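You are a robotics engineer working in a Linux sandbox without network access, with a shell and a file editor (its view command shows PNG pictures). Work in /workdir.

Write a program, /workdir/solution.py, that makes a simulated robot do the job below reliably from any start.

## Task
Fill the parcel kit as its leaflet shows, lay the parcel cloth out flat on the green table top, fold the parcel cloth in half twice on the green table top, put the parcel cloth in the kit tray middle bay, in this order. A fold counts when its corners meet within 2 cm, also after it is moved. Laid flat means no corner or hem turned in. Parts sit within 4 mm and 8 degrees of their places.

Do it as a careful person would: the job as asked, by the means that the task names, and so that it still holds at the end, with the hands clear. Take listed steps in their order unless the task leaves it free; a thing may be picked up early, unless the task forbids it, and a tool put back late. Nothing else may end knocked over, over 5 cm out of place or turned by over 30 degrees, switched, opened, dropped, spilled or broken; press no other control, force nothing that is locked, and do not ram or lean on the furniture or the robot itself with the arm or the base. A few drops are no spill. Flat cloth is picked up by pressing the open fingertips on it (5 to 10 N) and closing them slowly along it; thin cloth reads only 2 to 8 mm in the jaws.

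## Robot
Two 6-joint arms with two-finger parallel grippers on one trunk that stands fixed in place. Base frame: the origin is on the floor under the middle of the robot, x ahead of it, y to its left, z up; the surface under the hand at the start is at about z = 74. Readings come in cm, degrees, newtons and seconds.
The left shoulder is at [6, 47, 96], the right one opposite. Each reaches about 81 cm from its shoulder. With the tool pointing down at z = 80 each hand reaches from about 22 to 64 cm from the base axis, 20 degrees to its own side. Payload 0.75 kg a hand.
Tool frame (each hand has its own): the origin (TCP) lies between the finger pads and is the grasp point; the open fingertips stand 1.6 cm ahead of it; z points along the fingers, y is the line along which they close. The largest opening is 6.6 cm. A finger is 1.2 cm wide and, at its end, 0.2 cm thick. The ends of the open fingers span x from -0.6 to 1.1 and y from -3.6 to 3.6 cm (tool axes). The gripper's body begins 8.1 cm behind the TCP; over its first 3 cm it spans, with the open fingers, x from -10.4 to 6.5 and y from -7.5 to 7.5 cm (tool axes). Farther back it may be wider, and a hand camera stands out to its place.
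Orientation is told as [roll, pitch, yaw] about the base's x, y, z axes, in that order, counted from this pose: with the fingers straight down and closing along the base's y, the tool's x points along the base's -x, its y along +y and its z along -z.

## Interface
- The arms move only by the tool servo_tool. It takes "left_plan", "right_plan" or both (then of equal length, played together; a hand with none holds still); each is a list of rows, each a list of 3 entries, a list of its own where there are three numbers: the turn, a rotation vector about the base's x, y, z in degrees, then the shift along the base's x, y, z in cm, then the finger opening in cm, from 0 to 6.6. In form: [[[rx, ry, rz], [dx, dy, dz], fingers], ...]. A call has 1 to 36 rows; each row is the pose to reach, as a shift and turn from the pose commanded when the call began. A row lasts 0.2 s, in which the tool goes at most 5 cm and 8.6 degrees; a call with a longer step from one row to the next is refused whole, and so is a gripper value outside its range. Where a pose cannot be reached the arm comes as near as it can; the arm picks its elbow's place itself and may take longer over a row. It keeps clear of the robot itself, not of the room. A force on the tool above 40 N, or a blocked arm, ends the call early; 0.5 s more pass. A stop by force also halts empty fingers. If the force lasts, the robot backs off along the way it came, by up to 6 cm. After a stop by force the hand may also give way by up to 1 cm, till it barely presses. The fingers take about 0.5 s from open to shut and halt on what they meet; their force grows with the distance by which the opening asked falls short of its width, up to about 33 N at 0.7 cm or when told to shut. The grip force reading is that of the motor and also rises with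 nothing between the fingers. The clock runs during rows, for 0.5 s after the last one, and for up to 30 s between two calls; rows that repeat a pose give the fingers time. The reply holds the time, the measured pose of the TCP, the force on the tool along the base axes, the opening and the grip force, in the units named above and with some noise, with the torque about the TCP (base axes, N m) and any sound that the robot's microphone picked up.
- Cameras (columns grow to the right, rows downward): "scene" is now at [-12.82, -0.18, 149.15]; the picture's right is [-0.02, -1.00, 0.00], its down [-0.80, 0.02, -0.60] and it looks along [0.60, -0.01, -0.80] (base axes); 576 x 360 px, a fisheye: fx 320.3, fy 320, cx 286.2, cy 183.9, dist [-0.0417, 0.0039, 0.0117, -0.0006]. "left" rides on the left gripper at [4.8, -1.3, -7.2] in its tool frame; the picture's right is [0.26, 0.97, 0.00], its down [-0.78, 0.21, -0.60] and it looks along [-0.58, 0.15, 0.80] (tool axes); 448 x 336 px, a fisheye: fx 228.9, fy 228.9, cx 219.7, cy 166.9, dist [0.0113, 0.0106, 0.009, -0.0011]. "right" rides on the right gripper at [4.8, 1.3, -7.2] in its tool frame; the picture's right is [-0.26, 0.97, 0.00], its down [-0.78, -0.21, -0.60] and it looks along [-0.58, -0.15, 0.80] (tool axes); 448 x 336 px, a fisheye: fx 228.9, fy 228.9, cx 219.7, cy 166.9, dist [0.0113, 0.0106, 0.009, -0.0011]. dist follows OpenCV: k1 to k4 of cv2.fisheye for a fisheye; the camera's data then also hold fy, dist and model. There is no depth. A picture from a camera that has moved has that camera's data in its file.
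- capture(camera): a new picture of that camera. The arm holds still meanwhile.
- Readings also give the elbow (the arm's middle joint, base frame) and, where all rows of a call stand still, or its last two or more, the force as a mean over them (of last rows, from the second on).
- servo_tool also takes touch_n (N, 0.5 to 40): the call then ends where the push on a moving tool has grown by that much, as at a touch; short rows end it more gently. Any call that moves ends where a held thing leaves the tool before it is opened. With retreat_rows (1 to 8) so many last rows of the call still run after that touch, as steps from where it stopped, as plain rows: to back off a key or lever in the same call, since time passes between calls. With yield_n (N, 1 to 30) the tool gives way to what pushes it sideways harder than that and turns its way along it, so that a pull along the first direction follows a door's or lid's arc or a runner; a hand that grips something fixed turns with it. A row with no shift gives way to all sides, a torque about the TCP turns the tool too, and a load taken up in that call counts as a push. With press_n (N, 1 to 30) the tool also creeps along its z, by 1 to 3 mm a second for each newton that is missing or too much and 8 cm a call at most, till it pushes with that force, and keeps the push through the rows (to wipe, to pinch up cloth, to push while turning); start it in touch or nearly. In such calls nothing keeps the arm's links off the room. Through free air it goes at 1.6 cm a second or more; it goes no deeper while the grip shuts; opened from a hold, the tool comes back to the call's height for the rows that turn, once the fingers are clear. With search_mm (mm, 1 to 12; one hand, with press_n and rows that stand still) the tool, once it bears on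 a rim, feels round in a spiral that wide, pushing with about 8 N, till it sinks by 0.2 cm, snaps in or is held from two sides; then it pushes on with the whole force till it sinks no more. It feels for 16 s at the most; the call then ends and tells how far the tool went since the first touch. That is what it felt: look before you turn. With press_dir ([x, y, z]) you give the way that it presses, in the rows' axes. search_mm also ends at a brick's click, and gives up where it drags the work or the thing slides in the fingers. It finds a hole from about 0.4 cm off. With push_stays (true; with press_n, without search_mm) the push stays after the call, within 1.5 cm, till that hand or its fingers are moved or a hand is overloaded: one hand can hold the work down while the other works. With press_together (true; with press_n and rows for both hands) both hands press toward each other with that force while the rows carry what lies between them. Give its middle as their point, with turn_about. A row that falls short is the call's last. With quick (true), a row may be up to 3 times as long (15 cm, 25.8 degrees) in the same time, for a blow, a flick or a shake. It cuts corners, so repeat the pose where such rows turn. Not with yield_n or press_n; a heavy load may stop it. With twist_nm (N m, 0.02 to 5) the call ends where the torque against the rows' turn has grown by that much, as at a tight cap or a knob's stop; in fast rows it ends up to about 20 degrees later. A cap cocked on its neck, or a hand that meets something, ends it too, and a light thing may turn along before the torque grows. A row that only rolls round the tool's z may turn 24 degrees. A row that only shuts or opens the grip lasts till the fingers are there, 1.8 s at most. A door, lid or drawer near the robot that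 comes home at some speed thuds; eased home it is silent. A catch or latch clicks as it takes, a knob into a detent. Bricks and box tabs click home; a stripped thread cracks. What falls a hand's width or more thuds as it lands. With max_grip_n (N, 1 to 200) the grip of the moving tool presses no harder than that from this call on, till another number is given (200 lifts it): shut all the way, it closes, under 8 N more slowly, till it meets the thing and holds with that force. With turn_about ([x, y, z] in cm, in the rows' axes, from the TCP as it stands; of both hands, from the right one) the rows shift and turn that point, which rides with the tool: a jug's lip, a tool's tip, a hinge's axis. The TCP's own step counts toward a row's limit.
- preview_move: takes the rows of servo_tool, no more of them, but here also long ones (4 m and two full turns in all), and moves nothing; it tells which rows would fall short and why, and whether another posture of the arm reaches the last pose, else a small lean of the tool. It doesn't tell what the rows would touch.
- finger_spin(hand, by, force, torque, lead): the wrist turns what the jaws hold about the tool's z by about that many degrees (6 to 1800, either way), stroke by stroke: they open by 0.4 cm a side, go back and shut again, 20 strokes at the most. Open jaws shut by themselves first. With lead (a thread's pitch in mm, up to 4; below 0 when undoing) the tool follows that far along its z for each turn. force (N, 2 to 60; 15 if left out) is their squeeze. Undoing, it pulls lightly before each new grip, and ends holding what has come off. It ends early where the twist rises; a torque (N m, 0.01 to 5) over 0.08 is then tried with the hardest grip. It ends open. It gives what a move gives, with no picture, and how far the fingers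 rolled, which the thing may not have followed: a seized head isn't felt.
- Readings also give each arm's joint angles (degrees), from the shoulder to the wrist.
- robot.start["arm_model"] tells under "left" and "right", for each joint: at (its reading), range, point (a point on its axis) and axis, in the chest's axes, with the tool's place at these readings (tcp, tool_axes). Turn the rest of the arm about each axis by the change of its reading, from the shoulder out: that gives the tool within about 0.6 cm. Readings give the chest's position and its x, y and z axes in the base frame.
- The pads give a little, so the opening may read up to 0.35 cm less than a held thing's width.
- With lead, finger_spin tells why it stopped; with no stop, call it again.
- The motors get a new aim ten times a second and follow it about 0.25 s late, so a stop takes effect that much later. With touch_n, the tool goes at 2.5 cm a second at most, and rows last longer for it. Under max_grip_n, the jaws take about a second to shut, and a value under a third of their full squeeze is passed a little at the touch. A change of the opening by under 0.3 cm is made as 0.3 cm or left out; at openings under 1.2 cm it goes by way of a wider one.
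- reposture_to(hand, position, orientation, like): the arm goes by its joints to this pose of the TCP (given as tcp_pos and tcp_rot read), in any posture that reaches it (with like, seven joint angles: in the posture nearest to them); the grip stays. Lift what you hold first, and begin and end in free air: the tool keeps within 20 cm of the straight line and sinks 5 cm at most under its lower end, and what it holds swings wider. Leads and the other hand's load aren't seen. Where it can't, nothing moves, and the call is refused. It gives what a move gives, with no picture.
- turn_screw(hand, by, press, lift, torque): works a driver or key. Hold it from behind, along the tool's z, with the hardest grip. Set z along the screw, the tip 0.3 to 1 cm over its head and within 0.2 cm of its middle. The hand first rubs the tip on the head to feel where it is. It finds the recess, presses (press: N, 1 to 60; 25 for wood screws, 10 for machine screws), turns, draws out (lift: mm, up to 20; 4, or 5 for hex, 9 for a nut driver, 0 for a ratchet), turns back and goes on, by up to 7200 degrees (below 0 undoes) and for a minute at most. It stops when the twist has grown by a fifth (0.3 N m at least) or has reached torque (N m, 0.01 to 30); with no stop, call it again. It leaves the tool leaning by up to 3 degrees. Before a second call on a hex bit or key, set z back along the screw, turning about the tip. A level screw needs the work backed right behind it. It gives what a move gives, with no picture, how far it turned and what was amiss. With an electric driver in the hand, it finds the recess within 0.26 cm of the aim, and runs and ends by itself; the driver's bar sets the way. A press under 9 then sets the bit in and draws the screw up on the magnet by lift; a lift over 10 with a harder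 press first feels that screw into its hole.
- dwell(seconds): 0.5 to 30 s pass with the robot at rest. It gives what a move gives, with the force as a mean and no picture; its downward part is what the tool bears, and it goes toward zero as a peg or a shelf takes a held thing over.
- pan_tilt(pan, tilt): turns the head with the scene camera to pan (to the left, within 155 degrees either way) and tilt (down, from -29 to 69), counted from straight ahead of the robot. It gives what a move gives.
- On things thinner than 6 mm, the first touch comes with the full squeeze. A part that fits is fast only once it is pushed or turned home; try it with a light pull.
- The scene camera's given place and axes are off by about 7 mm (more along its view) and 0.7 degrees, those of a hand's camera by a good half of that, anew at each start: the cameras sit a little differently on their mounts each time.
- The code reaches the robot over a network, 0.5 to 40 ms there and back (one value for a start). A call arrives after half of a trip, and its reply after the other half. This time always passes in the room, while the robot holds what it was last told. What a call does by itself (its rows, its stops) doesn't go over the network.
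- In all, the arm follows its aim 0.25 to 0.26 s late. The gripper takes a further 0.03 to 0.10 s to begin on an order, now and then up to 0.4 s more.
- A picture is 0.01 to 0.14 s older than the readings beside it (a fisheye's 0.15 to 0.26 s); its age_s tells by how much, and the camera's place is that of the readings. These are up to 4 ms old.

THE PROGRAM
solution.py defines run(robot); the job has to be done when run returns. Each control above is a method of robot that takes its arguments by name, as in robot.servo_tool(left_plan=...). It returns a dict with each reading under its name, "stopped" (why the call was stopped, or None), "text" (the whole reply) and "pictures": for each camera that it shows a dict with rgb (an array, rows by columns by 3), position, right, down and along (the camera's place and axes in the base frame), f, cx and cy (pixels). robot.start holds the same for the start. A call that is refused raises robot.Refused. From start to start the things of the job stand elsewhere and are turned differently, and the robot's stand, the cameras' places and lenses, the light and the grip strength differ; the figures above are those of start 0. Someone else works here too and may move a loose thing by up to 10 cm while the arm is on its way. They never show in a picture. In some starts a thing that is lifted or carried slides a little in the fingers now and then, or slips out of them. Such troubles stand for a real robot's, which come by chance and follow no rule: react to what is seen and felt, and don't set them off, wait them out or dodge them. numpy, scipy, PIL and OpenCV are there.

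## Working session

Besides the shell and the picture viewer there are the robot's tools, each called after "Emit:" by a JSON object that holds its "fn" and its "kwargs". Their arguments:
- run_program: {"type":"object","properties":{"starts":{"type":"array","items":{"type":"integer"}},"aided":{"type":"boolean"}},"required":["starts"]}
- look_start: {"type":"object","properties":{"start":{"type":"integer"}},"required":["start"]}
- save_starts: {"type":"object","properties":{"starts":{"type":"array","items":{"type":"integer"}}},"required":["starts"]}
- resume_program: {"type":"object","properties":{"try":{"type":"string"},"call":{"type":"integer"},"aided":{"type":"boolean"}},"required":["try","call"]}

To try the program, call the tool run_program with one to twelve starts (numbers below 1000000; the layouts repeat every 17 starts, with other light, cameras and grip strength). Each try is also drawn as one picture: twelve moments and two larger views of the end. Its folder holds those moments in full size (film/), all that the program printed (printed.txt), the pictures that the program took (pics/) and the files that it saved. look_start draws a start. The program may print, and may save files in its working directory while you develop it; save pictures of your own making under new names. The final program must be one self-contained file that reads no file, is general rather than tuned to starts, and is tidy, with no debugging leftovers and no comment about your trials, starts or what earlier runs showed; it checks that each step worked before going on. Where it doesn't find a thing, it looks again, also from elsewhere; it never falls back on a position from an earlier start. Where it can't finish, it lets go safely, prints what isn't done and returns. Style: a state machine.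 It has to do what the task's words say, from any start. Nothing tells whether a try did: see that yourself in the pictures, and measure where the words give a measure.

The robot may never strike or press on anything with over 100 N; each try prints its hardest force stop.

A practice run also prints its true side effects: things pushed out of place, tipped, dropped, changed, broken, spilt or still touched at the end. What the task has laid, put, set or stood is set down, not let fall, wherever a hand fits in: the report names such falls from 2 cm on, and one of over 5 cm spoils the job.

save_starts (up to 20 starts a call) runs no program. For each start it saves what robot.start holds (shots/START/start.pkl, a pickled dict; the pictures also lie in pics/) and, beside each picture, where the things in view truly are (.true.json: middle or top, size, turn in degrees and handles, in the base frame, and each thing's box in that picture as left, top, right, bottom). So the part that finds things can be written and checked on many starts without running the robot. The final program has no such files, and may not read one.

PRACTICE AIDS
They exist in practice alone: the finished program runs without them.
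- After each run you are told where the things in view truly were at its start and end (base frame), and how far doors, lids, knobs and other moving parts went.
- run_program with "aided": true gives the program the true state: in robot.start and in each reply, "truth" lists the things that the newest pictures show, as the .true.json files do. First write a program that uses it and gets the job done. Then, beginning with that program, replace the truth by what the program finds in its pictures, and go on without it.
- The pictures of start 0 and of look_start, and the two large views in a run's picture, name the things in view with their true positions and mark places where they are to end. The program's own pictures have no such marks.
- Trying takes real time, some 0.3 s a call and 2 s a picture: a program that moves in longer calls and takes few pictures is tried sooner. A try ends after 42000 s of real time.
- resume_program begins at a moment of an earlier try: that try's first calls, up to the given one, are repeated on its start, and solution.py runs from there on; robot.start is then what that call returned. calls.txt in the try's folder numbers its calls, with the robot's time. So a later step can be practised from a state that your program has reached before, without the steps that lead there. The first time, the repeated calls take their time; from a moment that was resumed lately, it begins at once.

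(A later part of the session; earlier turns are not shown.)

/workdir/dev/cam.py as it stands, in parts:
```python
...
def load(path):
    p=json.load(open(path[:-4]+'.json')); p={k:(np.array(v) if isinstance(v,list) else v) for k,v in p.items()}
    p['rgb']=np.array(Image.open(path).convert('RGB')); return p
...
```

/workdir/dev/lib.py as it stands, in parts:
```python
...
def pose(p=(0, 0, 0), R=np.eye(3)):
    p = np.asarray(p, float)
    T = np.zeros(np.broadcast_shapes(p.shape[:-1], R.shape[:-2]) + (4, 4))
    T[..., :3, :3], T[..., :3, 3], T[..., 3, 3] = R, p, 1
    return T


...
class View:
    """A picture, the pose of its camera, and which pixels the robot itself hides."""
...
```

```bash
cd /workdir; cat src/g_cloth.py
```

```text
# ---------------------------------------------------------------- handling cloth

PLY = 0.1
LEANS = np.array([np.zeros(3)] + [angle * axis for angle in (12, 24, 36, 48) for axis in ring(12)])
LEANED = np.array([rot(lean) for lean in LEANS])


def trailing(end, away, length, drag, slack=0.0):
    """Stops that lay hanging cloth down so that it trails from just short of end in the direction away.

    It hangs taut all the way, so its tail is dragged a little; any slack is piled up halfway along.
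    """
    laid, dragged, piled = np.array([[-0.12, 0.04, 0.16, 0.33, 0.55, 0.78, 0.92], [0, 0.25, 0.6, 0.7, 0.8, 0.9, 0.97],
                                     [1, 1, 1, 1, 0, 0, 0]])[..., None]
    length -= slack
    return (end + (length * (1 - laid.clip(0)) ** 1.7 + drag * (1 - dragged)) * away
            + (length * (1 - laid) + slack * piled + 0.7) * Z)


def grazing(tips, length, run):
    """Stops that sweep hanging cloth ahead over the table, from so far before the place for its tips, and then lay it down."""
    ahead = np.r_[-run, 2.5 - run, np.array([0.11, 0.47, 0.77, 0.93, 1]) * (length + 0.5)]
    heights = np.r_[length + 5.2, length + 2.8, np.array([0.84, 0.6, 0.3, 0.1, 0]) * length + 0.7]
    return tips + ahead[:, None] * X + heights[:, None] * Z


def upright_yaw(T):
    return heading(swing(T[:3, 2], -Z) @ T[:3, 1]) - 90


def contact(T):
    """The point of the shut fingertips that bears on the table at this pose, in the tool's axes."""
    return PAD - 0.85 * np.clip(T[..., 2, :1] / 0.2, -1, 1) * X


class Grab:
    """A pinch: the open fingertips stand about a point, and close along a heading, give or take the slack.

    The cloth is then taken through the stops, with the hand's spins about the vertical; a stop is a
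    place for the fingertips in the air, or another grab on the table.
    """

    def __init__(self, point, closing, opening, slack=0):
        self.point, self.closing, self.opening, self.slack = point, closing, opening, slack
        self.draw, self.stops, self.spins = np.zeros(3), (), ()
        self.widths, self.force = (0.12, OPEN), 9

    def attitudes(self, yaw):
        """The orientations of the tool that serve at this yaw, and their costs."""
        pitches = np.arange(-48, 49, 4)
        return tool(yaw, pitches), (pitches / 28) ** 2

    def shutting(self, T, share):
        """The tool's pose when the fingers have shut by this share, if it stood at T with them open."""
        return T

    def opening_out(self, T, share):
        """The tool's pose when the fingers have opened by this share, if it stood at T with them shut."""
        return shifted(T, -0.9 * share * self.draw)

    def vary(self, width):
        """Changes the grab after it has ended at a wrong width; tells how far that moves the shut fingers."""
        self.opening = min(self.opening + 0.4, OPEN)
        return np.zeros(3)

    @classmethod
    def skid(cls, points, closings, opening, slack=0):
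        """A grab that is not shut, but slides on the table through these points."""
        grab, *stops = (cls(point, closing, opening, slack=slack) for point, closing in zip(points, closings))
        grab.stops, grab.spins = stops, np.array(closings[1:]) - closings[0]
        return grab


class Touch(Grab):
    """Fingertips that only bear on a point, so that the hand may lean any way."""

    def attitudes(self, yaw):
        return LEANED @ tool(yaw), (norm(LEANS) / 30) ** 2


class Ear:
    """A corner whose edges run along and across."""

    def __init__(self, tip, along, across):
        self.tip, self.axes = tip, np.array([along, across])


class Shove(Grab):
    """A pinch at an edge: the outer finger sets out so far inside an ear's edges, and shoves it to the inner one.

    That one stands still, higher by the thickness of the cloth under it; the hand moves on by its draw.
    The rises tell, for two shares of the shutting, by how many of these thicknesses it is to be higher.
    """

    def __init__(self, ear, margins, opening, thickness, widths=(0.12, OPEN)):
        self.along, self.across = ear.axes
        super().__init__(ear.tip + margins @ ear.axes + opening / 2 * self.along, heading(self.along), opening)
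        self.draw, self.thickness, self.widths = opening / 2 * self.along, thickness, widths
        self.rises = ((0, 0.6), (0.9, 1.35))

    def heel(self, slope):
        return rot(np.degrees(slope) * np.cross(self.along, Z))

    def attitudes(self, yaw):
        R, costs = super().attitudes(yaw)
        return self.heel(self.thickness / self.opening) @ R, costs

    def fingertip(self, T, opening):
        """Where the outer fingertip bears; for an opening below zero, the inner one."""
        return apply(T, contact(T) - opening / 2 * np.sign(T[:3, 1] @ self.along) * Y)

    def rocked(self, T, opening, slope, place):
        """The pose that is steeper than T by this slope, and has that fingertip at this place."""
        return pose(place, self.heel(slope)) @ shifted(T, -self.fingertip(T, opening))

    def shutting(self, T, share):
        opening = max(self.opening * (1 - share), 2 * self.thickness)
        slope = min(self.thickness * np.interp(share, *self.rises) / opening, 0.24)
        return self.rocked(T, opening, slope - self.thickness / self.opening,
                           self.fingertip(T, self.opening) + (self.opening - opening) * self.along)

    def vary(self, width):
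        wider, shift = (-0.5, -0.5 * self.along) if width > self.widths[1] else (0.3, 0.6 * self.across)
        self.opening = min(self.opening + wider, OPEN)
        self.draw = self.opening / 2 * self.along
        return shift


class Hands:
    """Pinches cloth with one hand or both, carries it and lays it down."""

    def __init__(self, rig, cloth):
        self.rig, self.cloth = rig, cloth

    @property
    def holding(self):
        return [arm for arm in self.rig.arms if arm.grip == 0 and not arm.load and arm.width > 0.07]

    # ------------------------------------------------------------ planning

    def stances(self, arm, stop, yaw):
        """Poses and costs at a stop, for a hand that comes with about this yaw."""
        if isinstance(stop, Grab):
            _, poses, costs = zip(*self.footings(arm, stop, yaw + wrap(stop.closing + 90 - yaw, 180)))
            return np.concatenate(poses), np.concatenate(costs)
        R = LEANED @ tool(yaw)
        poses = pose(stop - R @ PAD, R)
        return poses, (norm(LEANS) / 30) ** 2 + self.rig.effort(arm, poses, poses, 1.5, [self.cloth])

    def footings(self, arm, grab, yaw):
        """For each yaw about this one: that yaw, and poses and costs for the shut fingers."""
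        for off in range(-grab.slack, grab.slack + 1, 15):
            R, costs = grab.attitudes(yaw + off)
            poses = pose(grab.point, R) @ pose(-contact(R))
            poses[:, 2, 3] += grab.point[2] - lowest_tip(poses, grab.opening)
            efforts = self.rig.effort(arm, poses, shifted(poses, 5 * Z), grab.opening, [self.cloth])
            if grab.draw.any():
                poses = shifted(poses, grab.draw)
                efforts = np.maximum(efforts, self.rig.effort(arm, poses, poses, 1.5, [self.cloth]))
            yield yaw + off, poses, costs + (off / 25) ** 2 + efforts

    def pinches(self, arm, grab):
        return [entry for flip in (-90, 90) for entry in self.footings(arm, grab, grab.closing + flip)
                if np.isfinite(entry[2]).any()]

    def ease(self, arm, grab):
        return min((costs.min() for _, _, costs in self.pinches(arm, grab)), default=np.inf)

    def courses(self, arm, grab):
        """For each yaw at which the hand can pinch: the poses and costs at the pinch and at each stop."""
        for yaw, poses, costs in self.pinches(arm, grab):
            course = [(poses, costs)]
            for stop, spin in zip(grab.stops, grab.spins):
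                course.append(self.stances(arm, stop, yaw + spin))
                if not np.isfinite(course[-1][1]).any():
                    break
            else:
                yield course

    def together(self, choices, before):
        """The cheapest cost and poses, one of each hand's choices, that keep the hands apart."""
        ranked = []
        for arm, (poses, costs) in choices.items():
            if before:
                jumps = np.abs(arm.ik(poses)[0] - arm.ik(before[arm])[0]).max(1)
                costs = np.where(jumps < 150, costs + norm(poses[:, :3, 2] - before[arm][:3, 2]), np.inf)
            best = np.argsort(costs)[:min(28, np.isfinite(costs).sum())]
            centres, radii = arm.balls(poses[best], 2.5)
            ranked.append([(costs[k], poses[k], (own, radii)) for k, own in zip(best, centres)])
        for entries in sorted(itertools.product(*ranked), key=lambda entries: sum(e[0] for e in entries)):
            if len(entries) == 1 or apart(entries[0][2], entries[1][2]) > 2.0:
                return sum(e[0] for e in entries), {arm: e[1] for arm, e in zip(choices, entries)}
        return np.inf, None

    def plan(self, grabs):
        """The hands' cheapest poses at the pinch and at each stop; None if there are none."""
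        def least(courses):
            return sum(costs.min() * (0.2 if k else 1) for course in courses for k, (_, costs) in enumerate(course))

        best = (np.inf, None)
        options = itertools.product(*(list(self.courses(arm, grab)) for arm, grab in grabs.items()))
        for courses in sorted(options, key=least)[:25]:
            total, plan = 0, []
            for choices in zip(*courses):
                if max(total, least(courses)) < best[0]:
                    cost, poses = self.together(dict(zip(grabs, choices)), plan and plan[-1])
                    total += cost * (0.2 if plan else 1)
                    plan.append(poses)
            if len(plan) == len(courses[0]) and total < best[0]:
                best = (total, plan)
        return best[1]

    def onward(self, stops):
        """The poses that take the hands on through these stops; None if there are none."""
        plan = [{arm: arm.tcp for arm in stops}]
        for own in zip(*stops.values()):
            choices = {arm: self.stances(arm, stop, upright_yaw(arm.tcp)) for arm, stop in zip(stops, own)}
            plan.append(self.together(choices, plan[-1])[1])
            if not plan[-1]:
                return None
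        return plan[1:]

    # ------------------------------------------------------------ moving

    def staging(self, arm, T, away):
        """A pose in free air, farther from the other hand, from which the tool glides to T."""
        poses = np.array([shifted(T, 1.5 * away + back * unit(arm.shoulder - pos(T)) + up * Z)
                          for back, up in ((5, 3), (5, 8), (2.5, 8), (0, 8))] + [T])
        ways = np.array([shifted(T, share * (pos(poses) - pos(T))) for share in (1, 0.7, 0.4)])
        gaps = self.rig.clearance(arm, ways.reshape(-1, 4, 4), alone=True).reshape(3, -1) + [[0], [0.5], [1]]
        return poses[np.where(arm.ik(poses)[1] > 0, np.minimum(gaps.min(0), 2.0), -np.inf).argmax()]

    def hover(self, grabs, poses):
        """Brings the hands over the places where their grabs begin, and parks a hand that has none."""
        for arm in poses:
            arm.grip = grabs[arm].opening
        above = {arm: shifted(T, 5 * Z - grabs[arm].draw) for arm, T in poses.items()}
        goals = {arm: arm.park for arm in self.rig.arms if norm(pos(arm.tcp) - pos(arm.park)) > 3} | above
        crowded = len(above) == 2 and apart(*(arm.balls(T, OPEN) for arm, T in above.items())) < 7
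        if crowded:
            middle = np.mean([pos(T) for T in above.values()], 0)
            goals = {arm: self.staging(arm, T, unit(pos(T) - middle)) for arm, T in above.items()}
        self.rig.go_all(goals)
        if crowded:
            self.rig.glide({arm: [T] for arm, T in above.items()})

    def press(self, poses, force):
        """Presses the fingertips down at these poses; gives the poses at which they bear."""
        def push(poses):
            self.rig.must({arm: np.array([arm.pressing(arm.ik(T)[0], share * force) for share in (0, 0.4, 0.8, 1)])
                           for arm, T in poses.items()}, free=False, cloth=True)

        self.rig.glide({arm: [shifted(T, 0.3 * Z)] for arm, T in poses.items()}, 0.6, free=False, cloth=True)
        push(poses)
        gaps = {arm: arm.tcp[2, 3] - T[2, 3] for arm, T in poses.items()}
        others = {arm: shifted(poses[arm], (gap - 0.07 * (gap > 0)) * Z) for arm, gap in gaps.items() if not -0.2 < gap < 0.16}
        if others:
            push(others)
        log('pressed', [(pos(a.tcp) - pos(T), a.force, a.tcp[2, 1] * 57, a.tcp[2, 0] * 57) for a, T in poses.items()])  # DBG
        return poses | others

    def stroke(self, poses, ways, openings, force):
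        """Presses the fingertips down and takes them along their ways, while they slowly go to these openings."""
        poses = self.press(poses, force)
        rows = int(max(abs(openings[arm] - arm.width) for arm in poses) / 0.35) + 1
        paths = {arm: np.array([arm.pressing(arm.ik(ways[arm](T, share))[0], force)
                                for share in np.linspace(0, 1, rows + 1)[1:]]) for arm, T in poses.items()}
        self.rig.must(paths, free=False, openings=openings, cloth=True, max_grip_n=200)
        log('stroked', [(pos(a.tcp) - pos(ways[a](T, 1)), a.force, a.width) for a, T in poses.items()])  # DBG

    def level(self, shoves, poses):
        """Feels for the table with the outer fingers and for the cloth with the inner ones; gives the poses at which both bear."""
        felt = {arm: [] for arm in poses}
        for side in (1, -1):
            openings = {arm: side * arm.width for arm in poses}
            self.press({arm: shoves[arm].rocked(T, openings[arm], 0.09 * side, shoves[arm].fingertip(T, openings[arm]))
                        for arm, T in poses.items()}, 5)
            for arm, T in poses.items():
                felt[arm].append((shoves[arm].fingertip(arm.tcp, openings[arm]) - shoves[arm].fingertip(T, openings[arm]))[2])
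        log('level', [(a.name, shoves[a].thickness, 'table', felt[a][0], 'rise', shoves[a].thickness + felt[a][1] - felt[a][0]) for a in poses])  # DBG
        return {arm: shoves[arm].rocked(poses[arm], arm.width, np.clip(inner - outer, -0.25, 0.25) / arm.width,
                                        shoves[arm].fingertip(poses[arm], arm.width) + outer * Z)
                for arm, (outer, inner) in felt.items()}

    def drag(self, plan, force):
        """Presses the fingertips on the cloth at the plan's first poses, and slides it along through the others."""
        self.press(plan[0], force)
        for before, poses in zip(plan, plan[1:]):
            self.rig.glide({arm: [shifted(T, (arm.tcp - before[arm])[2, 3] * Z)] for arm, T in poses.items()},
                           1.8, force, free=False, cloth=True)
            log('dragged', [(pos(a.tcp) - pos(T), a.force, np.degrees(np.arccos(-T[2, 2]))) for a, T in poses.items()])  # DBG
        self.lift(plan[0], 7)

    def lift(self, arms, height):
        """Raises the fingertips to this height, whether or not the pleats stay in them."""
        self.rig.glide({arm: [shifted(arm.tcp, (TABLE + height - lowest_tip(arm.tcp)) * Z)] for arm in arms},
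                       0.9, free=False, cloth=True)

    def take(self, grabs, poses):
        """Pinches until each hand holds cloth as thick as its grab is to catch."""
        for attempt in range(4):
            starts = {arm: shifted(T, -grabs[arm].draw) for arm, T in poses.items()}
            self.rig.glide({arm: [shifted(T, Z)] for arm, T in starts.items()})
            if all(isinstance(grab, Shove) for grab in grabs.values()):
                starts = self.level(grabs, starts)
            self.stroke(starts, {arm: grabs[arm].shutting for arm in poses}, dict.fromkeys(poses, 0),
                        attempt + max(grabs[arm].force for arm in poses))
            self.lift(poses, 2.0)
            log('lifted', attempt, [(a.name, grabs[a].opening, a.width) for a in poses]); dbg.shots(self, 'pinched')  # DBG
            poses = {arm: T for arm, T in poses.items() if arm.width < 0.07
                     or attempt < 2 and not grabs[arm].widths[0] <= arm.width <= grabs[arm].widths[1]}
            if not poses:
                return
            widths = {arm: arm.width for arm in poses}
            if any(grabs[arm].draw.any() for arm in poses):
                self.undo(grabs, poses)
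            poses = {arm: shifted(T, grabs[arm].vary(widths[arm])) for arm, T in poses.items()}
            self.rig.fingers({arm: grabs[arm].opening for arm in poses})
        raise Retry("a pinch caught no cloth")

    def carry(self, plan, step=2.0, free=False):
        if not plan:
            raise Retry("the hands cannot carry the cloth that way")
        self.rig.glide({arm: [poses[arm] for poses in plan] for arm in plan[0]}, step, free=free, cloth=True)
        if len(self.holding) < len(plan[0]):
            raise Retry("the cloth has left the fingers")

    def stretch(self, poses):
        """Draws the hands apart along y until the cloth holds them back; tells how far apart they are then."""
        (left, right), lags = self.rig.arms, []
        for _ in range(22):
            poses = {left: shifted(poses[left], 0.8 * Y), right: shifted(poses[right], -0.8 * Y)}
            self.carry([poses], 1.0)
            span = norm(apply(left.tcp, PAD) - apply(right.tcp, PAD))
            lags.append((poses[left] - poses[right] - left.tcp + right.tcp)[1, 3])
            if lags[-1] > min(lags) + 0.8 or span > 41:
                break
        log('stretch', span, lags)  # DBG
        return span

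    def undo(self, grabs, poses):
        """Opens the fingers while they press, which smooths the cloth between them."""
        self.stroke(poses, {arm: grabs[arm].opening_out for arm in poses}, {arm: grabs[arm].opening for arm in poses}, 6)
        self.lift(poses, 1.8)

    def lay(self, grabs, plan):
        """Carries the cloth along the plan, undoes the pinches at its end, and draws the hands back."""
        self.carry(plan and plan[:-1] + [{arm: shifted(T, up * Z) for arm, T in plan[-1].items()} for up in (2.4, 0.9)], 1.7)
        dbg.shots(self, 'landing')  # DBG
        self.undo(grabs, plan[-1])
        self.rig.glide({arm: [shifted(arm.tcp, 7 * Z)] for arm in grabs})

    def loosen(self, arms, opening, move, way_out):
        """Opens the fingers a little while the hands make a small move, and draws them out of the cloth."""
        self.rig.glide({arm: [shifted(arm.tcp, move)] for arm in arms}, norm(move) / 4, free=False, cloth=True,
                       openings=dict.fromkeys(arms, opening))
        self.rig.glide({arm: [shifted(arm.tcp, way_out + onward) for onward in (0, 6 * Z + 2 * unit(arm.shoulder - pos(arm.tcp)))]
                        for arm in arms}, 1.2, free=False, cloth=True)

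    def wipe(self, arm, shoves):
        """Smooths ears outward where the hand reaches them: the inner finger pins the cloth while the other sweeps over it."""
        for shove in shoves:
            plan = self.onward({arm: [shove]})
            log('wipe', shove.point[:2], plan and plan[0][arm])  # DBG
            if plan:
                self.rig.glide({arm: [shifted(plan[0][arm], 3.5 * Z)]}, 1.5, openings={arm: 0.9})
                self.stroke(plan[0], {arm: shove.opening_out}, {arm: OPEN}, 5)
                self.lift([arm], 8)
                dbg.status('wiped')  # DBG

    def release(self, arms):
        self.rig.fingers({arm: 4.0 for arm in arms}, step=1.5)
        self.rig.glide({arm: [shifted(arm.tcp, 2 * Z), shifted(arm.tcp, 9 * Z)] for arm in arms}, 1.8)
```

```bash
cd /workdir; cat src/e_outline.py; cat dev/vw.py; cat dev/t98.py
```

```text
# ---------------------------------------------------------------- seeing the cloth

LONG, SHORT = 41.5, 29.1


class Flap(NamedTuple):
    """Where a part that is turned in belongs, the way inward from there, and how much cloth is missing along it."""

    tip: np.ndarray
    inward: np.ndarray
    missing: float


class Corner:
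    """A tip of the cloth's outline, the heading into the cloth there, and how like a free corner it is."""

    def __init__(self, point, inward, score, index):
        self.point, self.inward, self.score, self.index = on_table(point), inward, score, index


class Outline:
    """What some views show of the cloth on the table, or of its part about a spot."""

    STEP = 0.2

    def __init__(self, views, front, spot=None, right=-48):
        low, high = ((0, right), (front + 60, 40)) if spot is None else (spot[:2] - 10, spot[:2] + 10)
        chart = self.chart = Chart((max(low[0], front + 0.3), low[1]), high, self.STEP)
        total, weights = 0, 1e-6
        for view in views:
            values, seen = chart.draw(view, view.covered(), TABLE + 0.15)
            weight = seen * (view.lens[0] / norm(on_table(chart.xy) - view.eye)) ** 2 * (4 - 3 * values)
            total, weights = total + weight * values, weights + weight
        self.values, self.seen = np.float32(total / weights), np.uint8(weights > 1e-3)
        if low[0] < front + 0.3 and len(self.values) > 8:
            self.values[:7] = np.minimum(self.values[:7], cv2.dilate(self.values[7:8], np.ones((1, 9))))
        self.mask = largest(cv2.morphologyEx(np.uint8(self.values > 0.5), cv2.MORPH_OPEN, np.ones((3, 3))), 3)
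        self.area = self.mask.sum() * self.STEP ** 2
        if self.area < (25 if spot is None else 5):
            raise Retry("the cloth is not in view")
        cells = cv2.findContours(np.uint8(self.mask), cv2.RETR_EXTERNAL, cv2.CHAIN_APPROX_NONE)[0][0][:, 0, ::-1]
        rim = chart.place(np.vstack([cells, cells[:1]]))
        arcs = np.r_[0, np.cumsum(norm(np.diff(rim, axis=0)))]
        rim = np.stack([np.interp(np.arange(0, arcs[-1], self.STEP), arcs, column) for column in rim.T], -1)
        self.rim = sum(np.roll(rim, k, 0) for k in (-1, 0, 1)) / 3
        self.sure = self.at(cv2.erode(self.seen, np.ones((5, 5)), borderValue=0), self.rim) > 0
        self.middle = on_table(chart.xy[self.mask].mean(0))

    def at(self, image, points):
        return sample(image, self.chart.cell(points)[..., ::-1])

    def corners(self):
        """The tips of the outline, the likeliest corners first."""
        rim, count = self.rim, len(self.rim)
        sides, bows, straights, gaps = [], [], [], []
        for sense in (1, -1):
            arcs = rim[(np.arange(count)[:, None] + sense * np.arange(4, 50)) % count]
            side = unit(arcs[:, 12:17].mean(1) - arcs[:, :3].mean(1))
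            across = side[:, ::-1] * (1, -1)
            offsets = np.abs(((arcs - arcs[:, :3].mean(1)[:, None]) * across[:, None]).sum(-1))
            sides.append(side)
            bows.append(offsets[:, :18].max(1))
            straights.append(np.cumprod(offsets < 0.3 + 0.015 * np.arange(46), 1).mean(1))
            gaps.append(((rim - arcs[:, :3].mean(1)) * across).sum(-1))
        angles = np.degrees(np.arccos(np.clip((sides[0] * sides[1]).sum(-1), -1, 1)))
        inward = unit(sides[0] + sides[1])
        scores = (np.exp(-0.5 * ((angles - 88) / 16) ** 2) / (1 + (np.hypot(*bows) / 0.45) ** 2)
                  / (1 + (np.hypot(*gaps) / 0.35) ** 2) * (0.3 + 0.7 * np.sqrt(straights[0] * straights[1])))
        scores = np.maximum(scores * (0.12 + 0.88 * self.sure), 0.04 * (1 - angles / 160))
        scores *= self.at(np.uint8(self.mask), rim + 1.5 * inward) > 0
        corners = []
        while scores.max() > 0.005:
            k = scores.argmax()
            corners.append(Corner(rim[k] - 0.15 * inward[k], heading(inward[k]), scores[k], k))
            scores[norm(rim - rim[k]) < 3] = 0
        return corners

    def frame(self):
        """The four places along the rim, anticlockwise from the start of a long hem, that best suit the cloth's corners.

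        Gives what speaks against them, their indices and their scores as corners.
        """
        scores = np.zeros(len(self.rim))
        for corner in self.corners():
            scores[corner.index] = corner.score
        indices = np.flatnonzero((scores > 0) | (np.arange(len(scores)) % 15 == 0))
        arcs = (indices - indices[:, None]) % len(self.rim) * self.STEP
        chords = norm(self.rim[indices] - self.rim[indices, None])
        long, short = (np.maximum(arcs - hem - over, 0) / 1.5 + np.maximum(hem - 2.5 - arcs, 0) / pleats
                       + 2 * np.maximum(chords - hem - 1.5, 0) - 0.8 * np.log(scores[indices] + 0.03)
                       for hem, over, pleats in ((LONG, 2, 4), (SHORT, 0.5, 12)))
        halves = np.where((0 < arcs[..., None]) & (arcs[..., None] < arcs[:, None]), long[..., None] + short, np.inf)
        costs = halves.min(1) + halves.min(1).T
        a, c = np.unravel_index(costs.argmin(), costs.shape)
        four = indices[[a, halves[a, :, c].argmin(), c, halves[c, :, a].argmin()]]
        return costs.min(), four, scores[four]

    def depths(self):
        """How far inside the outline each cell of the chart lies."""
        return cv2.distanceTransform(np.pad(np.uint8(self.mask), 1), cv2.DIST_L2, 5)[1:-1, 1:-1] * self.STEP

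    def foothold(self, index, inset):
        """The point nearest to a place on the rim that lies so far inside the outline."""
        depths = self.depths()
        points = self.chart.xy[depths >= min(inset + self.STEP / 2, depths.max())]
        return on_table(points[norm(points - self.rim[index % len(self.rim)]).argmin()])

    def border(self, a, b, shares, reach):
        """How far the border lies to the right of the line from a to b, at these shares of it; nan where unseen."""
        steps = np.linspace(-reach, reach, 81)
        points = (a + shares[:, None] * (b - a))[:, None] + steps[:, None] * np.cross(unit(b - a), Z)
        values = self.at(self.values, points)
        inside = np.minimum.accumulate(np.maximum.accumulate(values[:, ::-1], 1)[:, ::-1], 1)
        known = (self.at(self.seen, points) > 0).all(1) & (inside[:, 0] > 0.9) & (inside[:, -1] < 0.1)
        return np.where(known, reach * (2 * inside.mean(1) - 1), np.nan)

    def between(self, a, b):
        """The share of the rim that lies between two points on it, the shorter way round."""
        share = abs(norm(self.rim - a[:2]).argmin() - norm(self.rim - b[:2]).argmin()) / len(self.rim)
        return min(share, 1 - share)

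    def quad(self):
        """The corners, anticlockwise, at which the outline's four straight sides meet."""
        corners = on_table(cv2.boxPoints(cv2.minAreaRect(np.float32(self.rim))))
        corners = corners[np.argsort(heading(corners - corners.mean(0)))]
        shares = np.linspace(0.12, 0.88, 30)
        for reach in (2.0, 0.8):
            lines = []
            for a, b in zip(corners, np.roll(corners, -1, 0)):
                ends = straight(shares, self.border(a, b, shares, reach))
                a, b = np.array([a, b]) + np.nan_to_num(ends)[:, None] * np.cross(unit(b - a), Z)
                lines.append(np.cross([*a[:2], 1], [*b[:2], 1]))
            meets = np.cross(np.roll(lines, 1, 0), lines)
            corners = on_table(meets[:, :2] / meets[:, 2:])
        return corners

    def chamfers(self, quad):
        """How much is missing of each of these corners, along its diagonal."""
        return ((on_table(self.rim)[:, None] - quad) * bisectors(quad)).sum(-1).min(0)

    def bluntness(self, quad, size):
        """The chamfers, made larger beside a side that is short, as it is where a corner is rolled under."""
        short = np.clip(-excess(quad, size), 0, 1.3)
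        return self.chamfers(quad) * (1 + 0.6 * np.maximum(short, np.roll(short, 1)))

    def fault(self, size, over, under, bow, blunt=np.inf):
        """What keeps the outline from being a rectangle of this size, within these margins; None if nothing."""
        quad, rim = self.quad(), self.rim[self.sure]
        misses = excess(quad, size)
        depths = np.array([cv2.pointPolygonTest(np.float32(quad[:, :2]), point, True) for point in rim.tolist()])
        clear = (norm(rim[:, None] - quad[:, :2]) > np.clip(2 * self.chamfers(quad), 4, 12)).all(1)
        log('shape', norm(np.roll(quad, -1, 0) - quad), 'area', self.area / np.prod(size), 'depths', depths.min(initial=0), depths[clear].max(initial=0), 'chamfers', self.chamfers(quad), 'sure', self.sure.mean())  # DBG
        if not -under <= misses.min() <= misses.max() <= over:
            return f"a side is {np.abs(misses).max():.1f} cm off its length"
        if max(-depths.min(initial=0), depths[clear].max(initial=0)) > bow:
            return "a side is not straight"
        return "a corner is turned in" if self.bluntness(quad, size).max() > blunt else None


def excess(quad, size):
    """How much longer its sides are than those of a rectangle of this size."""
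    sides = norm(np.roll(quad, -1, 0) - quad)
    return sides - np.tile(sorted(size, reverse=bool(sides[0] > sides[1])), 2)


def bisectors(quad):
    """The directions that lead inward from its corners."""
    return unit(unit(np.roll(quad, 1, 0) - quad) + unit(np.roll(quad, -1, 0) - quad))


def straight(shares, values):
    """The values at shares 0 and 1 of a straight line through the known values, outliers left aside."""
    known = np.isfinite(values)
    if known.sum() < 4:
        return np.full(2, np.nan)
    factors, values = np.stack([1 - shares, shares], -1)[known], values[known]
    ends = np.full(2, np.median(values))
    for scale in (0.6, 0.3, 0.2, 0.2):
        weights = 1 / (1 + ((values - factors @ ends) / scale) ** 2)
        ends = np.linalg.solve(factors.T * weights @ factors + 0.02 * np.array([[1, -1], [-1, 1]]), factors.T @ (weights * values))
    return ends

# load kept views
import sys,pickle,glob; sys.path.insert(0,'/workdir/dev')
import dbg; dbg.QUIET[0]=True
import lib; from lib import *
from PIL import Image
def vload(f):
    d=pickle.load(open(f,'rb')); v=View.__new__(View); v.rgb,v.lens,v.frame,v.hidden,v.reference=[d[k] for k in ('rgb','lens','frame','hidden','reference')]; v.floor=0; v.maps=None; v.arm=None; v.d=d; v.n=int(f.split('view')[-1][:4]); v.name=f.split('/')[-1][9:-4]
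    t=next((t for t in d['truth'] if t['name']=='parcel cloth'),None); v.t=t; v.own=apply(d['bias'],np.array(t['own_corners'])) if t and 'own_corners' in t else None
    return v
def views(run,pat='*'): return [vload(f) for f in sorted(glob.glob(f'/workdir/runs/{run}/keep/view{pat}.pkl'))]
from vw import *
import re
D=pickle.load(open('folds.pkl','rb'))
np.set_printoptions(suppress=True,linewidth=250,precision=1,floatmode='fixed',sign=' ')
for e in D:
    if e['folds']!=1 or e['again']: continue
    V=[vload(f) for f in e['views']]; C=V[-1].own
    order=np.argsort(C[:,1]); r,l=C[order[:2]],C[order[2:]]
    r,l=(p[np.argsort(p[:,0])] for p in (r,l))
    a,b=on_table(r[0]),on_table(l[0]); along=unit(b-a); across=np.cross(along,Z)
    L=open('/workdir/runs/%s/log.txt'%e['run'].replace(' ','_start')).read().split('\n')
    sh=[x for x in L if '] shape' in x and int(x[1:].split()[0])<e['n']][-1]; sides=np.array([float(x) for x in re.findall(r'[\d.]+',sh.split('shape')[1].split(']')[0])])
    out=[]
    for v in V:
        o=Outline([v],17.9); sh=np.linspace(.15,.85,30)
        near=-o.border(b,a,sh,2.0); far=o.border(a+15*across,b+15*across,sh,2.5)+15
        m=lambda x:np.nanmedian(x) if np.isfinite(x).sum()>5 else np.nan
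        out.append('%s eye %5.1f %4.1f n %4.1f f %4.1f'%(v.name[2],(v.eye-a)@across,v.eye[2]-74,m(near),m(far)))
    print(e['run'].ljust(7),'d',np.array([(r[1]-r[0])@across,(l[1]-l[0])@across]),'flat',np.sort(sides)[:2],'|',' | '.join(out))
```

```bash
cd /workdir; ls runs | tail -15; ls runs/034_start222; cat dev/m1.py; ls runs/034_start222/pics | tail -30; cat runs/034_start222/printed.txt | tail -20; tail -5 runs/034_start222/calls.txt
```

```text
033_start217
033_start219
033_start220
034_start221
034_start222
034_start223
034_start224
034_start225
034_start226
034_start227
034_start228
034_start229
034_start230
034_start231
034_start232
calls.txt
film
film.png
pics
printed.txt
solution.py
import sys, glob, os
from PIL import Image, ImageDraw
def sheet(paths, out, cols=4, scale=1.0):
    ims=[Image.open(p).convert('RGB') for p in paths]
    w=int(448*scale); h=int(336*scale)
    S=Image.new('RGB',(cols*w,((len(ims)+cols-1)//cols)*h))
    for i,(im,p) in enumerate(zip(ims,paths)):
        if im.size[0]>448: im=im.crop((64,24,512,360))
        im=im.resize((w,h),Image.LANCZOS)
        ImageDraw.Draw(im).text((3,3),'/'.join([p.split('/')[1][-3:],os.path.basename(p)]),fill=(255,255,0))
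        S.paste(im,((i%cols)*w,(i//cols)*h))
    S.save(out)
if __name__=='__main__':
    s=sys.argv[1]; n=int(sys.argv[2])
    ps=sorted(glob.glob(f'runs/034_start{s}/pics/*.png'),key=lambda p:int(os.path.basename(p).split('_')[0]))
    sheet(ps[-n:], f'pics/m1_{s}.png')
680_right.json
680_right.png
681_scene.json
681_scene.png
683_right.json
683_right.png
684_scene.json
684_scene.png
686_right.json
686_right.png
687_scene.json
687_scene.png
688_scene.json
688_scene.png
690_right.json
690_right.png
704_right.json
704_right.png
705_scene.json
705_scene.png
707_right.json
707_right.png
708_scene.json
708_scene.png
709_scene.json
709_scene.png
711_right.json
711_right.png
733_right.json
733_right.png
seat: the black foam block is not seen in its place
the cloth is not flat yet: a side is 18.0 cm off its length
the cloth is not flat yet: a side is 6.4 cm off its length
the cloth is not flat yet: a side is 5.1 cm off its length
the cloth is not flat yet: a side is 2.3 cm off its length
the cloth is not flat yet: a side is 3.2 cm off its length
the cloth is not flat yet: a corner is turned in
the cloth is not flat yet: a corner is turned in
the cloth is not flat yet: a corner is turned in
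the cloth is not flat yet: a corner is turned in
the cloth is not flat yet: a side is 3.0 cm off its length
the cloth is not flat yet: a corner is turned in
683 1366.2 s servo_tool
684 1368.7 s servo_tool
685 1372.5 s servo_tool
686 1372.5 s capture
687 1377.0 s servo_tool
```

```bash
cd /workdir; sed -n 1,200p src/b_vision.py
```

```text
# ---------------------------------------------------------------- pictures

# Each material runs from a lit to a shaded end in (log R/G, log G/B, log G), all taken
# relative to the table top in the same picture; the last number is its spread in colour.
MATERIALS = {
    "table": ((0.00, 0.00, 0.15), (0.04, -0.01, -0.9), 0.050),
    "black": ((0.37, -0.21, -0.5), (0.35, -0.17, -1.9), 0.055),
    "robot": ((0.36, -0.13, -0.6), (0.33, -0.05, -2.2), 0.055),
    "pink": ((0.63, -0.26, 0.35), (0.72, -0.27, -0.6), 0.045),
    "cavity": ((0.75, -0.28, -0.6), (0.95, -0.28, -1.5), 0.060),
    "wood": ((0.61, 0.17, 0.25), (0.72, 0.30, -0.9), 0.045),
    "thread": ((0.50, 0.12, 0.45), (0.50, 0.15, -0.5), 0.045),
    "amber": ((0.62, 0.50, 0.25), (0.70, 1.15, -0.4), 0.085),
    "cap": ((-0.20, 0.16, 0.25), (-0.42, 0.30, -0.5), 0.070),
    "white": ((0.35, -0.14, 0.90), (0.35, -0.12, -0.2), 0.030),
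    "tinted": ((0.34, -0.05, 0.45), (0.28, 0.08, -0.35), 0.032),
    "cloth": ((0.41, -0.10, 0.70), (0.42, -0.05, -0.6), 0.030),
    "wax": ((0.85, -0.20, 0.05), (1.50, -0.03, -0.9), 0.085),
    "dark wax": ((1.08, -0.09, -1.1), (1.70, 0.05, -2.0), 0.110),
    "handle": ((0.62, -0.05, -0.5), (0.78, 0.12, -1.4), 0.075),
}
STAND = (np.array([-30.0, -59.0, 0.0]), np.array([17.9, 59.0, 83.7]))


class View:
    """A picture, the pose of its camera, and which pixels the robot itself hides."""

    def __init__(self, picture, frame, reference=None):
        self.lens = tuple(picture[k] for k in ("f", "fy", "cx", "cy", "dist"))
        self.frame = frame
        self.rgb = np.asarray(picture["rgb"], np.uint8)
        self.hidden = np.zeros(self.rgb.shape[:2], np.uint8)
        self.arm = self.q = None
        self.floor = 0.0
        logs = self.logs().reshape(-1, 3)[::5]
        green = logs[(logs[:, 0] < -0.14) & (logs[:, 1] > 0.05) & (logs[:, 2] > 3.8)]
        if len(green) < 0.02 * len(logs) and reference is not None:
            self.reference = reference
        else:
            green = green[norm(green[:, :2] - np.median(green[:, :2], 0)) < 0.08]
            self.reference = np.median(green, 0)
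        self.maps = None

    def logs(self):
        L = np.log(cv2.GaussianBlur(self.rgb.astype(np.float32), (0, 0), 0.7) + 4)
        return np.dstack([L[..., 0] - L[..., 1], L[..., 1] - L[..., 2], L[..., 1]])

    def share(self, *materials):
        """For each pixel, the chance that it shows one of these materials."""
        if self.maps is None:
            colour = self.logs() - self.reference.astype(np.float32)
            noise = 0.015 * np.exp(-np.minimum(colour[..., 2], 0))
            odds = {}
            for name, (lit, shaded, spread) in MATERIALS.items():
                scale = np.float32([1 / spread, 1 / spread, 1 / 0.16])
                way = np.float32(np.subtract(shaded, lit)) * scale
                miss = (colour - np.float32(lit)) * scale
                miss -= np.clip(miss @ way / (way @ way), 0, 1)[..., None] * way
                widen = 1 + (noise / spread) ** 2
                square = (miss[..., 0] ** 2 + miss[..., 1] ** 2) / widen + miss[..., 2] ** 2
                odds[name] = (1 + square / 6) ** -4.5
            total = sum(odds.values()) + 0.004
            self.maps = {name: np.uint8(255 * value / total) for name, value in odds.items()}
        return sum(self.maps[name].astype(np.float32) for name in materials) / 255

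    def covered(self):
        """For each pixel, how surely it shows something other than the green top; glare bleaches colours."""
        logs = self.logs()
        glare = np.clip((logs[..., 2] - 5.25) / 0.2, 0, 1)
        return np.clip((logs[..., 0] - np.float32(self.reference[0]) + 0.13 * glare - 0.15) / 0.2, 0, 1)

    @property
    def eye(self):
        return pos(self.frame)

    def pixel(self, points):
        local = (np.asarray(points) - self.eye) @ self.frame[:3, :3]
        f, fy, cx, cy, k = self.lens
        radius = norm(local[..., :2]) + 1e-9
        angle = np.minimum(np.arctan2(radius, local[..., 2]), 1.6)
        a2 = angle * angle
        bent = angle * (1 + a2 * (k[0] + a2 * (k[1] + a2 * (k[2] + a2 * k[3])))) / radius
        return np.stack([cx + f * bent * local[..., 0], cy + fy * bent * local[..., 1]], -1)

    def hide(self, points, grow=0):
        """Marks the convex body with these corners as hidden."""
        a, b = np.triu_indices(len(points), 1)
        share = np.linspace(0, 1, 5)[:, None, None]
        pixels = self.pixel((points[a] * share + points[b] * (1 - share)).reshape(-1, 3))
        hull = cv2.convexHull(np.int32(pixels.round()))
        cv2.fillConvexPoly(self.hidden, hull, 1)
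        if grow:
            cv2.polylines(self.hidden, [hull], True, 1, 2 * grow)

    def hide_fingers(self, T, opening):
        for finger in finger_points(opening, (TIP, -5, -7)):
            self.hide(apply(T, finger), 4)
        dark = cv2.morphologyEx(np.uint8(self.share("black", "robot") > 0.3), cv2.MORPH_OPEN, np.ones((3, 3)))
        self.hidden &= cv2.dilate(cv2.morphologyEx(dark, cv2.MORPH_CLOSE, np.ones((9, 9))), np.ones((7, 7)))

    def hide_balls(self, centres, radii):
        for (u, v), size in zip(self.pixel(centres), self.lens[0] * radii / norm(centres - self.eye)):
            cv2.circle(self.hidden, (int(u), int(v)), int(size) + 2, 1, -1)

    def sees(self, points):
        u = self.pixel(points)
        height, width = self.hidden.shape
        inside = (u > 2).all(-1) & (u < (width - 3, height - 3)).all(-1)
        inside &= norm(u - self.lens[2:4]) < 1.08 * self.lens[0]
        rays = points - self.eye
        drop = np.clip((STAND[1][2] - self.eye[2]) / np.minimum(rays[..., 2], -1e-6), 0, 1)
        behind_stand = (drop < 1) & (self.eye[0] + drop * rays[..., 0] < STAND[1][0])
        inside &= points[..., 2] > self.floor
        return inside & ~behind_stand & (sample(self.hidden, u, cv2.INTER_NEAREST) == 0)


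def sample(image, pixels, how=cv2.INTER_LINEAR):
    flat = np.float32(pixels).reshape(-1, 2)
    count = len(flat)
    flat = np.vstack([flat, np.zeros((1024 - count % 1024, 2), np.float32)]).reshape(-1, 1024, 2)
    values = cv2.remap(image, flat, None, how, borderMode=cv2.BORDER_REPLICATE)
    return values.reshape((-1,) + image.shape[2:])[:count].reshape(np.shape(pixels)[:-1] + image.shape[2:])


class Chart:
    """A grid over a level patch, rows along x and columns along y."""

    def __init__(self, low, high, step):
        self.low, self.step = np.array(low[:2], float), step
        axes = [np.arange(a, b, step) for a, b in zip(low[:2], high[:2])]
        self.xy = mesh(*axes).reshape(len(axes[0]), len(axes[1]), 2)

    def draw(self, view, image, z):
        """The image as it lies at height z, and where the view sees it."""
        points = on_table(self.xy, z - TABLE)
        return sample(image, view.pixel(points)), view.sees(points)

    def place(self, cells):
        return self.low + self.step * np.asarray(cells, float)

    def cell(self, xy):
        return (np.asarray(xy)[..., :2] - self.low) / self.step


# ---------------------------------------------------------------- shapes

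def box_distance(points, half):
    beyond = np.abs(points) - half
    return norm(np.maximum(beyond, 0)) + np.minimum(beyond.max(-1), 0)


def line_edge(a, b, outward, step=0.45):
    a, b = np.array([*a, 0.0]), np.array([*b, 0.0])
    count = max(2, int(norm(b - a) / step))
    points = a + (np.arange(count)[:, None] + 0.5) / count * (b - a)
    return np.hstack([points, np.tile(np.r_[unit(b - a), outward, 0], (count, 1))])


def box_edges(x, half_x, half_y, sense=1, trim=0.15):
    return ([line_edge((x - half_x + trim, s * half_y), (x + half_x - trim, s * half_y), (0, s * sense))
             for s in (1, -1)]
            + [line_edge((x + s * half_x, trim - half_y), (x + s * half_x, half_y - trim), (s * sense, 0))
               for s in (1, -1)])


def ring(count):
    return turn(2, (np.arange(count) + 0.5) * 360 / count)[..., 0]


class Slab:
    """A thing known by its level top, in which its origin lies; x is its long axis."""

    def evidence(self, view, chart, z):
        values, seen = chart.draw(view, view.share(*self.materials), z)
        return np.float32((2 * values - 1) * seen)

    def search(self, views, low, high, z, yaws, count=3):
        """The likeliest level poses whose origin lies between low and high."""
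        step = 0.35
        margin = round((norm(self.half[:2]) + 1.5) / step) * step
        chart = Chart(np.array(low[:2]) - margin, np.array(high[:2]) + margin + step, step)
        evidence = sum(self.evidence(view, chart, z) for view in views) / len(views)
        cells = Chart((-margin, -margin), (margin + step / 2,) * 2, step).xy
        found = []
        for yaw in yaws:
            pattern = np.float32(self.pattern(cells @ turn(2, yaw)[:2, :2]))
            scores = cv2.matchTemplate(evidence, pattern, cv2.TM_CCORR) / np.abs(pattern).sum()
            for _ in range(count):
                _, score, _, (j, i) = cv2.minMaxLoc(scores)
                found.append((score, chart.place((i, j)) + margin, yaw))
                cv2.circle(scores, (j, i), 8, -1, -1)
        best = []
        for score, xy, yaw in sorted(found, key=lambda entry: -entry[0]):
            if all(norm(xy - b[1]) > 2.5 or abs(wrap(yaw - b[2], 180)) > 12 for b in best):
                best.append((score, xy, yaw))
        return [pose([*xy, z], turn(2, yaw)) for _, xy, yaw in best[:count]]

    def edges(self, T, eye):
        return apply(T, self.lines[:, :3]), self.lines[:, 3:6] @ T[:3, :3].T, self.lines[:, 6:] @ T[:3, :3].T
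```

```bash
cd /workdir; cat > dev/r34.py <<'EOF'
# raw views of run 034
from vw import *
import json,os
def pics(s,run='034'):
    return sorted(glob.glob(f'/workdir/runs/{run}_start{s}/pics/*.png'),key=lambda p:(int(os.path.basename(p).split('_')[0]),p))
def num(p): return int(os.path.basename(p).split('_')[0])
def raw(p,ref=None):
    d=json.load(open(p[:-3]+'json')); d['rgb']=np.array(Image.open(p).convert('RGB'))
    F=pose(np.array(d['position'],float),np.array([d['right'],d['down'],d['along']],float).T)
    d['dist']=np.array(d['dist']); v=View(d,F,ref); v.name=os.path.basename(p)[:-4]; v.path=p
    return v
def calls(s,run='034'):
    return [l.split() for l in open(f'/workdir/runs/{run}_start{s}/calls.txt')]
EOF
cd dev; cat > t99.py <<'EOF'
from r34 import *
for s in range(221,233):
    C=calls(s); P=pics(s)
    dw=[int(c[0]) for c in C if len(c)>3 and c[3]=='dwell']
    print(s,len(C),dw[-4:],[os.path.basename(p)[:-4] for p in P if dw and dw[-1]-22<num(p)<dw[-1]+70])
EOF
python3 t99.py; head -3 ../runs/034_start222/calls.txt; cat ../runs/034_start222/pics/681_scene.json
```

```text
221 842 [755] ['738_left', '739_right', '740_scene', '742_right', '743_scene', '745_right', '746_scene', '748_left', '760_left', '761_right', '762_scene', '764_right', '765_scene', '767_right', '768_scene', '770_left', '771_right', '779_left', '780_right', '781_scene', '783_right', '784_scene', '786_right', '787_scene', '789_left', '790_right', '805_left', '806_right', '807_scene', '811_left', '812_right', '823_scene']
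222 687 [574] ['582_left', '583_right', '584_scene', '586_right', '593_left', '594_right', '595_scene', '597_left', '598_right', '607_left', '608_right', '609_scene', '611_left', '612_right', '626_left', '627_right', '628_scene', '633_left', '634_right']
223 474 [388] ['377_left', '378_right', '379_scene', '381_left', '382_right', '391_left', '392_right', '393_scene', '395_left', '396_right', '405_left', '406_right', '407_scene', '409_left', '410_right', '418_left', '419_right', '420_scene', '422_left', '423_right', '438_left', '439_right', '440_scene', '444_left', '445_right', '456_scene']
224 535 [441] ['420_left', '421_right', '422_scene', '424_left', '425_right', '433_left', '434_right', '435_scene', '437_left', '438_right', '446_left', '447_right', '448_scene', '450_left', '451_right', '459_left', '460_right', '461_scene', '463_left', '464_right', '472_left', '473_right', '474_scene', '476_left', '477_right', '490_left', '491_right', '492_scene', '496_left', '497_right', '510_scene']
225 459 [365] ['344_left', '345_right', '355_left', '356_right', '357_scene', '359_left', '360_right', '368_left', '369_right', '370_scene', '373_left', '374_right', '382_left', '383_right', '384_scene', '386_left', '387_right', '395_left', '396_right', '397_scene', '399_left', '400_right', '414_left', '415_right', '416_scene', '420_left', '421_right', '434_scene']
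226 507 [416] ['399_left', '400_right', '401_scene', '403_left', '404_scene', '406_right', '407_scene', '409_left', '410_right', '419_left', '420_right', '421_scene', '423_left', '424_scene', '426_left', '427_scene', '429_left', '430_right', '438_left', '439_right', '440_scene', '442_left', '443_scene', '445_left', '446_scene', '448_left', '449_right', '464_left', '465_right', '466_scene', '469_left', '470_right', '482_scene', '484_left']
227 497 [408] ['387_left', '388_right', '389_scene', '391_left', '392_right', '400_left', '401_right', '402_scene', '404_left', '405_right', '413_left', '414_right', '415_scene', '417_left', '424_left', '425_right', '426_scene', '428_left', '429_right', '437_left', '438_right', '439_scene', '441_left', '442_right', '456_left', '457_right', '458_scene', '462_left', '463_right', '474_scene', '476_left']
228 550 [457] ['444_left', '445_right', '446_scene', '448_left', '449_right', '458_left', '459_right', '460_scene', '462_left', '463_right', '472_left', '473_right', '474_scene', '476_left', '477_right', '486_left', '487_right', '488_scene', '490_left', '491_right', '505_left', '506_right', '507_scene', '511_left', '512_right', '525_scene']
229 584 [497] ['476_scene', '478_left', '479_scene', '481_left', '482_right', '491_left', '492_right', '493_scene', '495_left', '496_scene', '498_right', '499_scene', '504_scene', '505_scene', '507_left', '508_right', '509_scene', '511_left', '512_scene', '514_right', '515_scene', '519_scene', '520_scene', '522_left', '523_right', '524_scene', '526_right', '527_scene', '529_left', '530_right', '544_left', '545_right', '546_scene', '550_left', '551_right', '562_scene', '564_left']
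230 636 [551] ['538_left', '539_right', '540_scene', '542_left', '543_scene', '545_left', '546_scene', '548_right', '560_left', '561_right', '562_scene', '564_left', '565_scene', '567_left', '568_scene', '570_left', '571_right', '580_left', '581_right', '582_scene', '584_left', '585_right', '599_left', '600_right', '601_scene', '605_left', '606_right', '617_scene', '619_left']
231 638 [552] ['547_left', '548_right', '549_scene', '551_right', '552_scene', '554_left', '574_left', '575_right', '576_scene', '578_left', '579_right', '587_left', '588_right', '589_scene', '591_left', '592_right', '605_left', '606_right', '607_scene', '610_left', '611_right']
232 660 [568] ['554_left', '555_right', '556_scene', '558_left', '559_scene', '561_right', '581_left', '582_right', '583_scene', '585_left', '586_scene', '588_left', '589_right', '597_left', '598_right', '599_scene', '601_left', '602_scene', '604_left', '605_right', '619_left', '620_right', '621_scene', '625_left', '626_right']
1 1.2 s pan_tilt
2 3.0 s servo_tool
3 8.2 s servo_tool
{"position": [-12.71, -0.41, 149.29], "right": [-0.0519, -0.9987, 0.0], "down": [-0.7876, 0.041, -0.6148], "along": [0.614, -0.0319, -0.7887], "f": 320.3, "cx": 286.2, "cy": 183.9, "fy": 320.0, "dist": [-0.0417, 0.0039, 0.0117, -0.0006], "model": "fisheye", "age_s": 0.222}
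```

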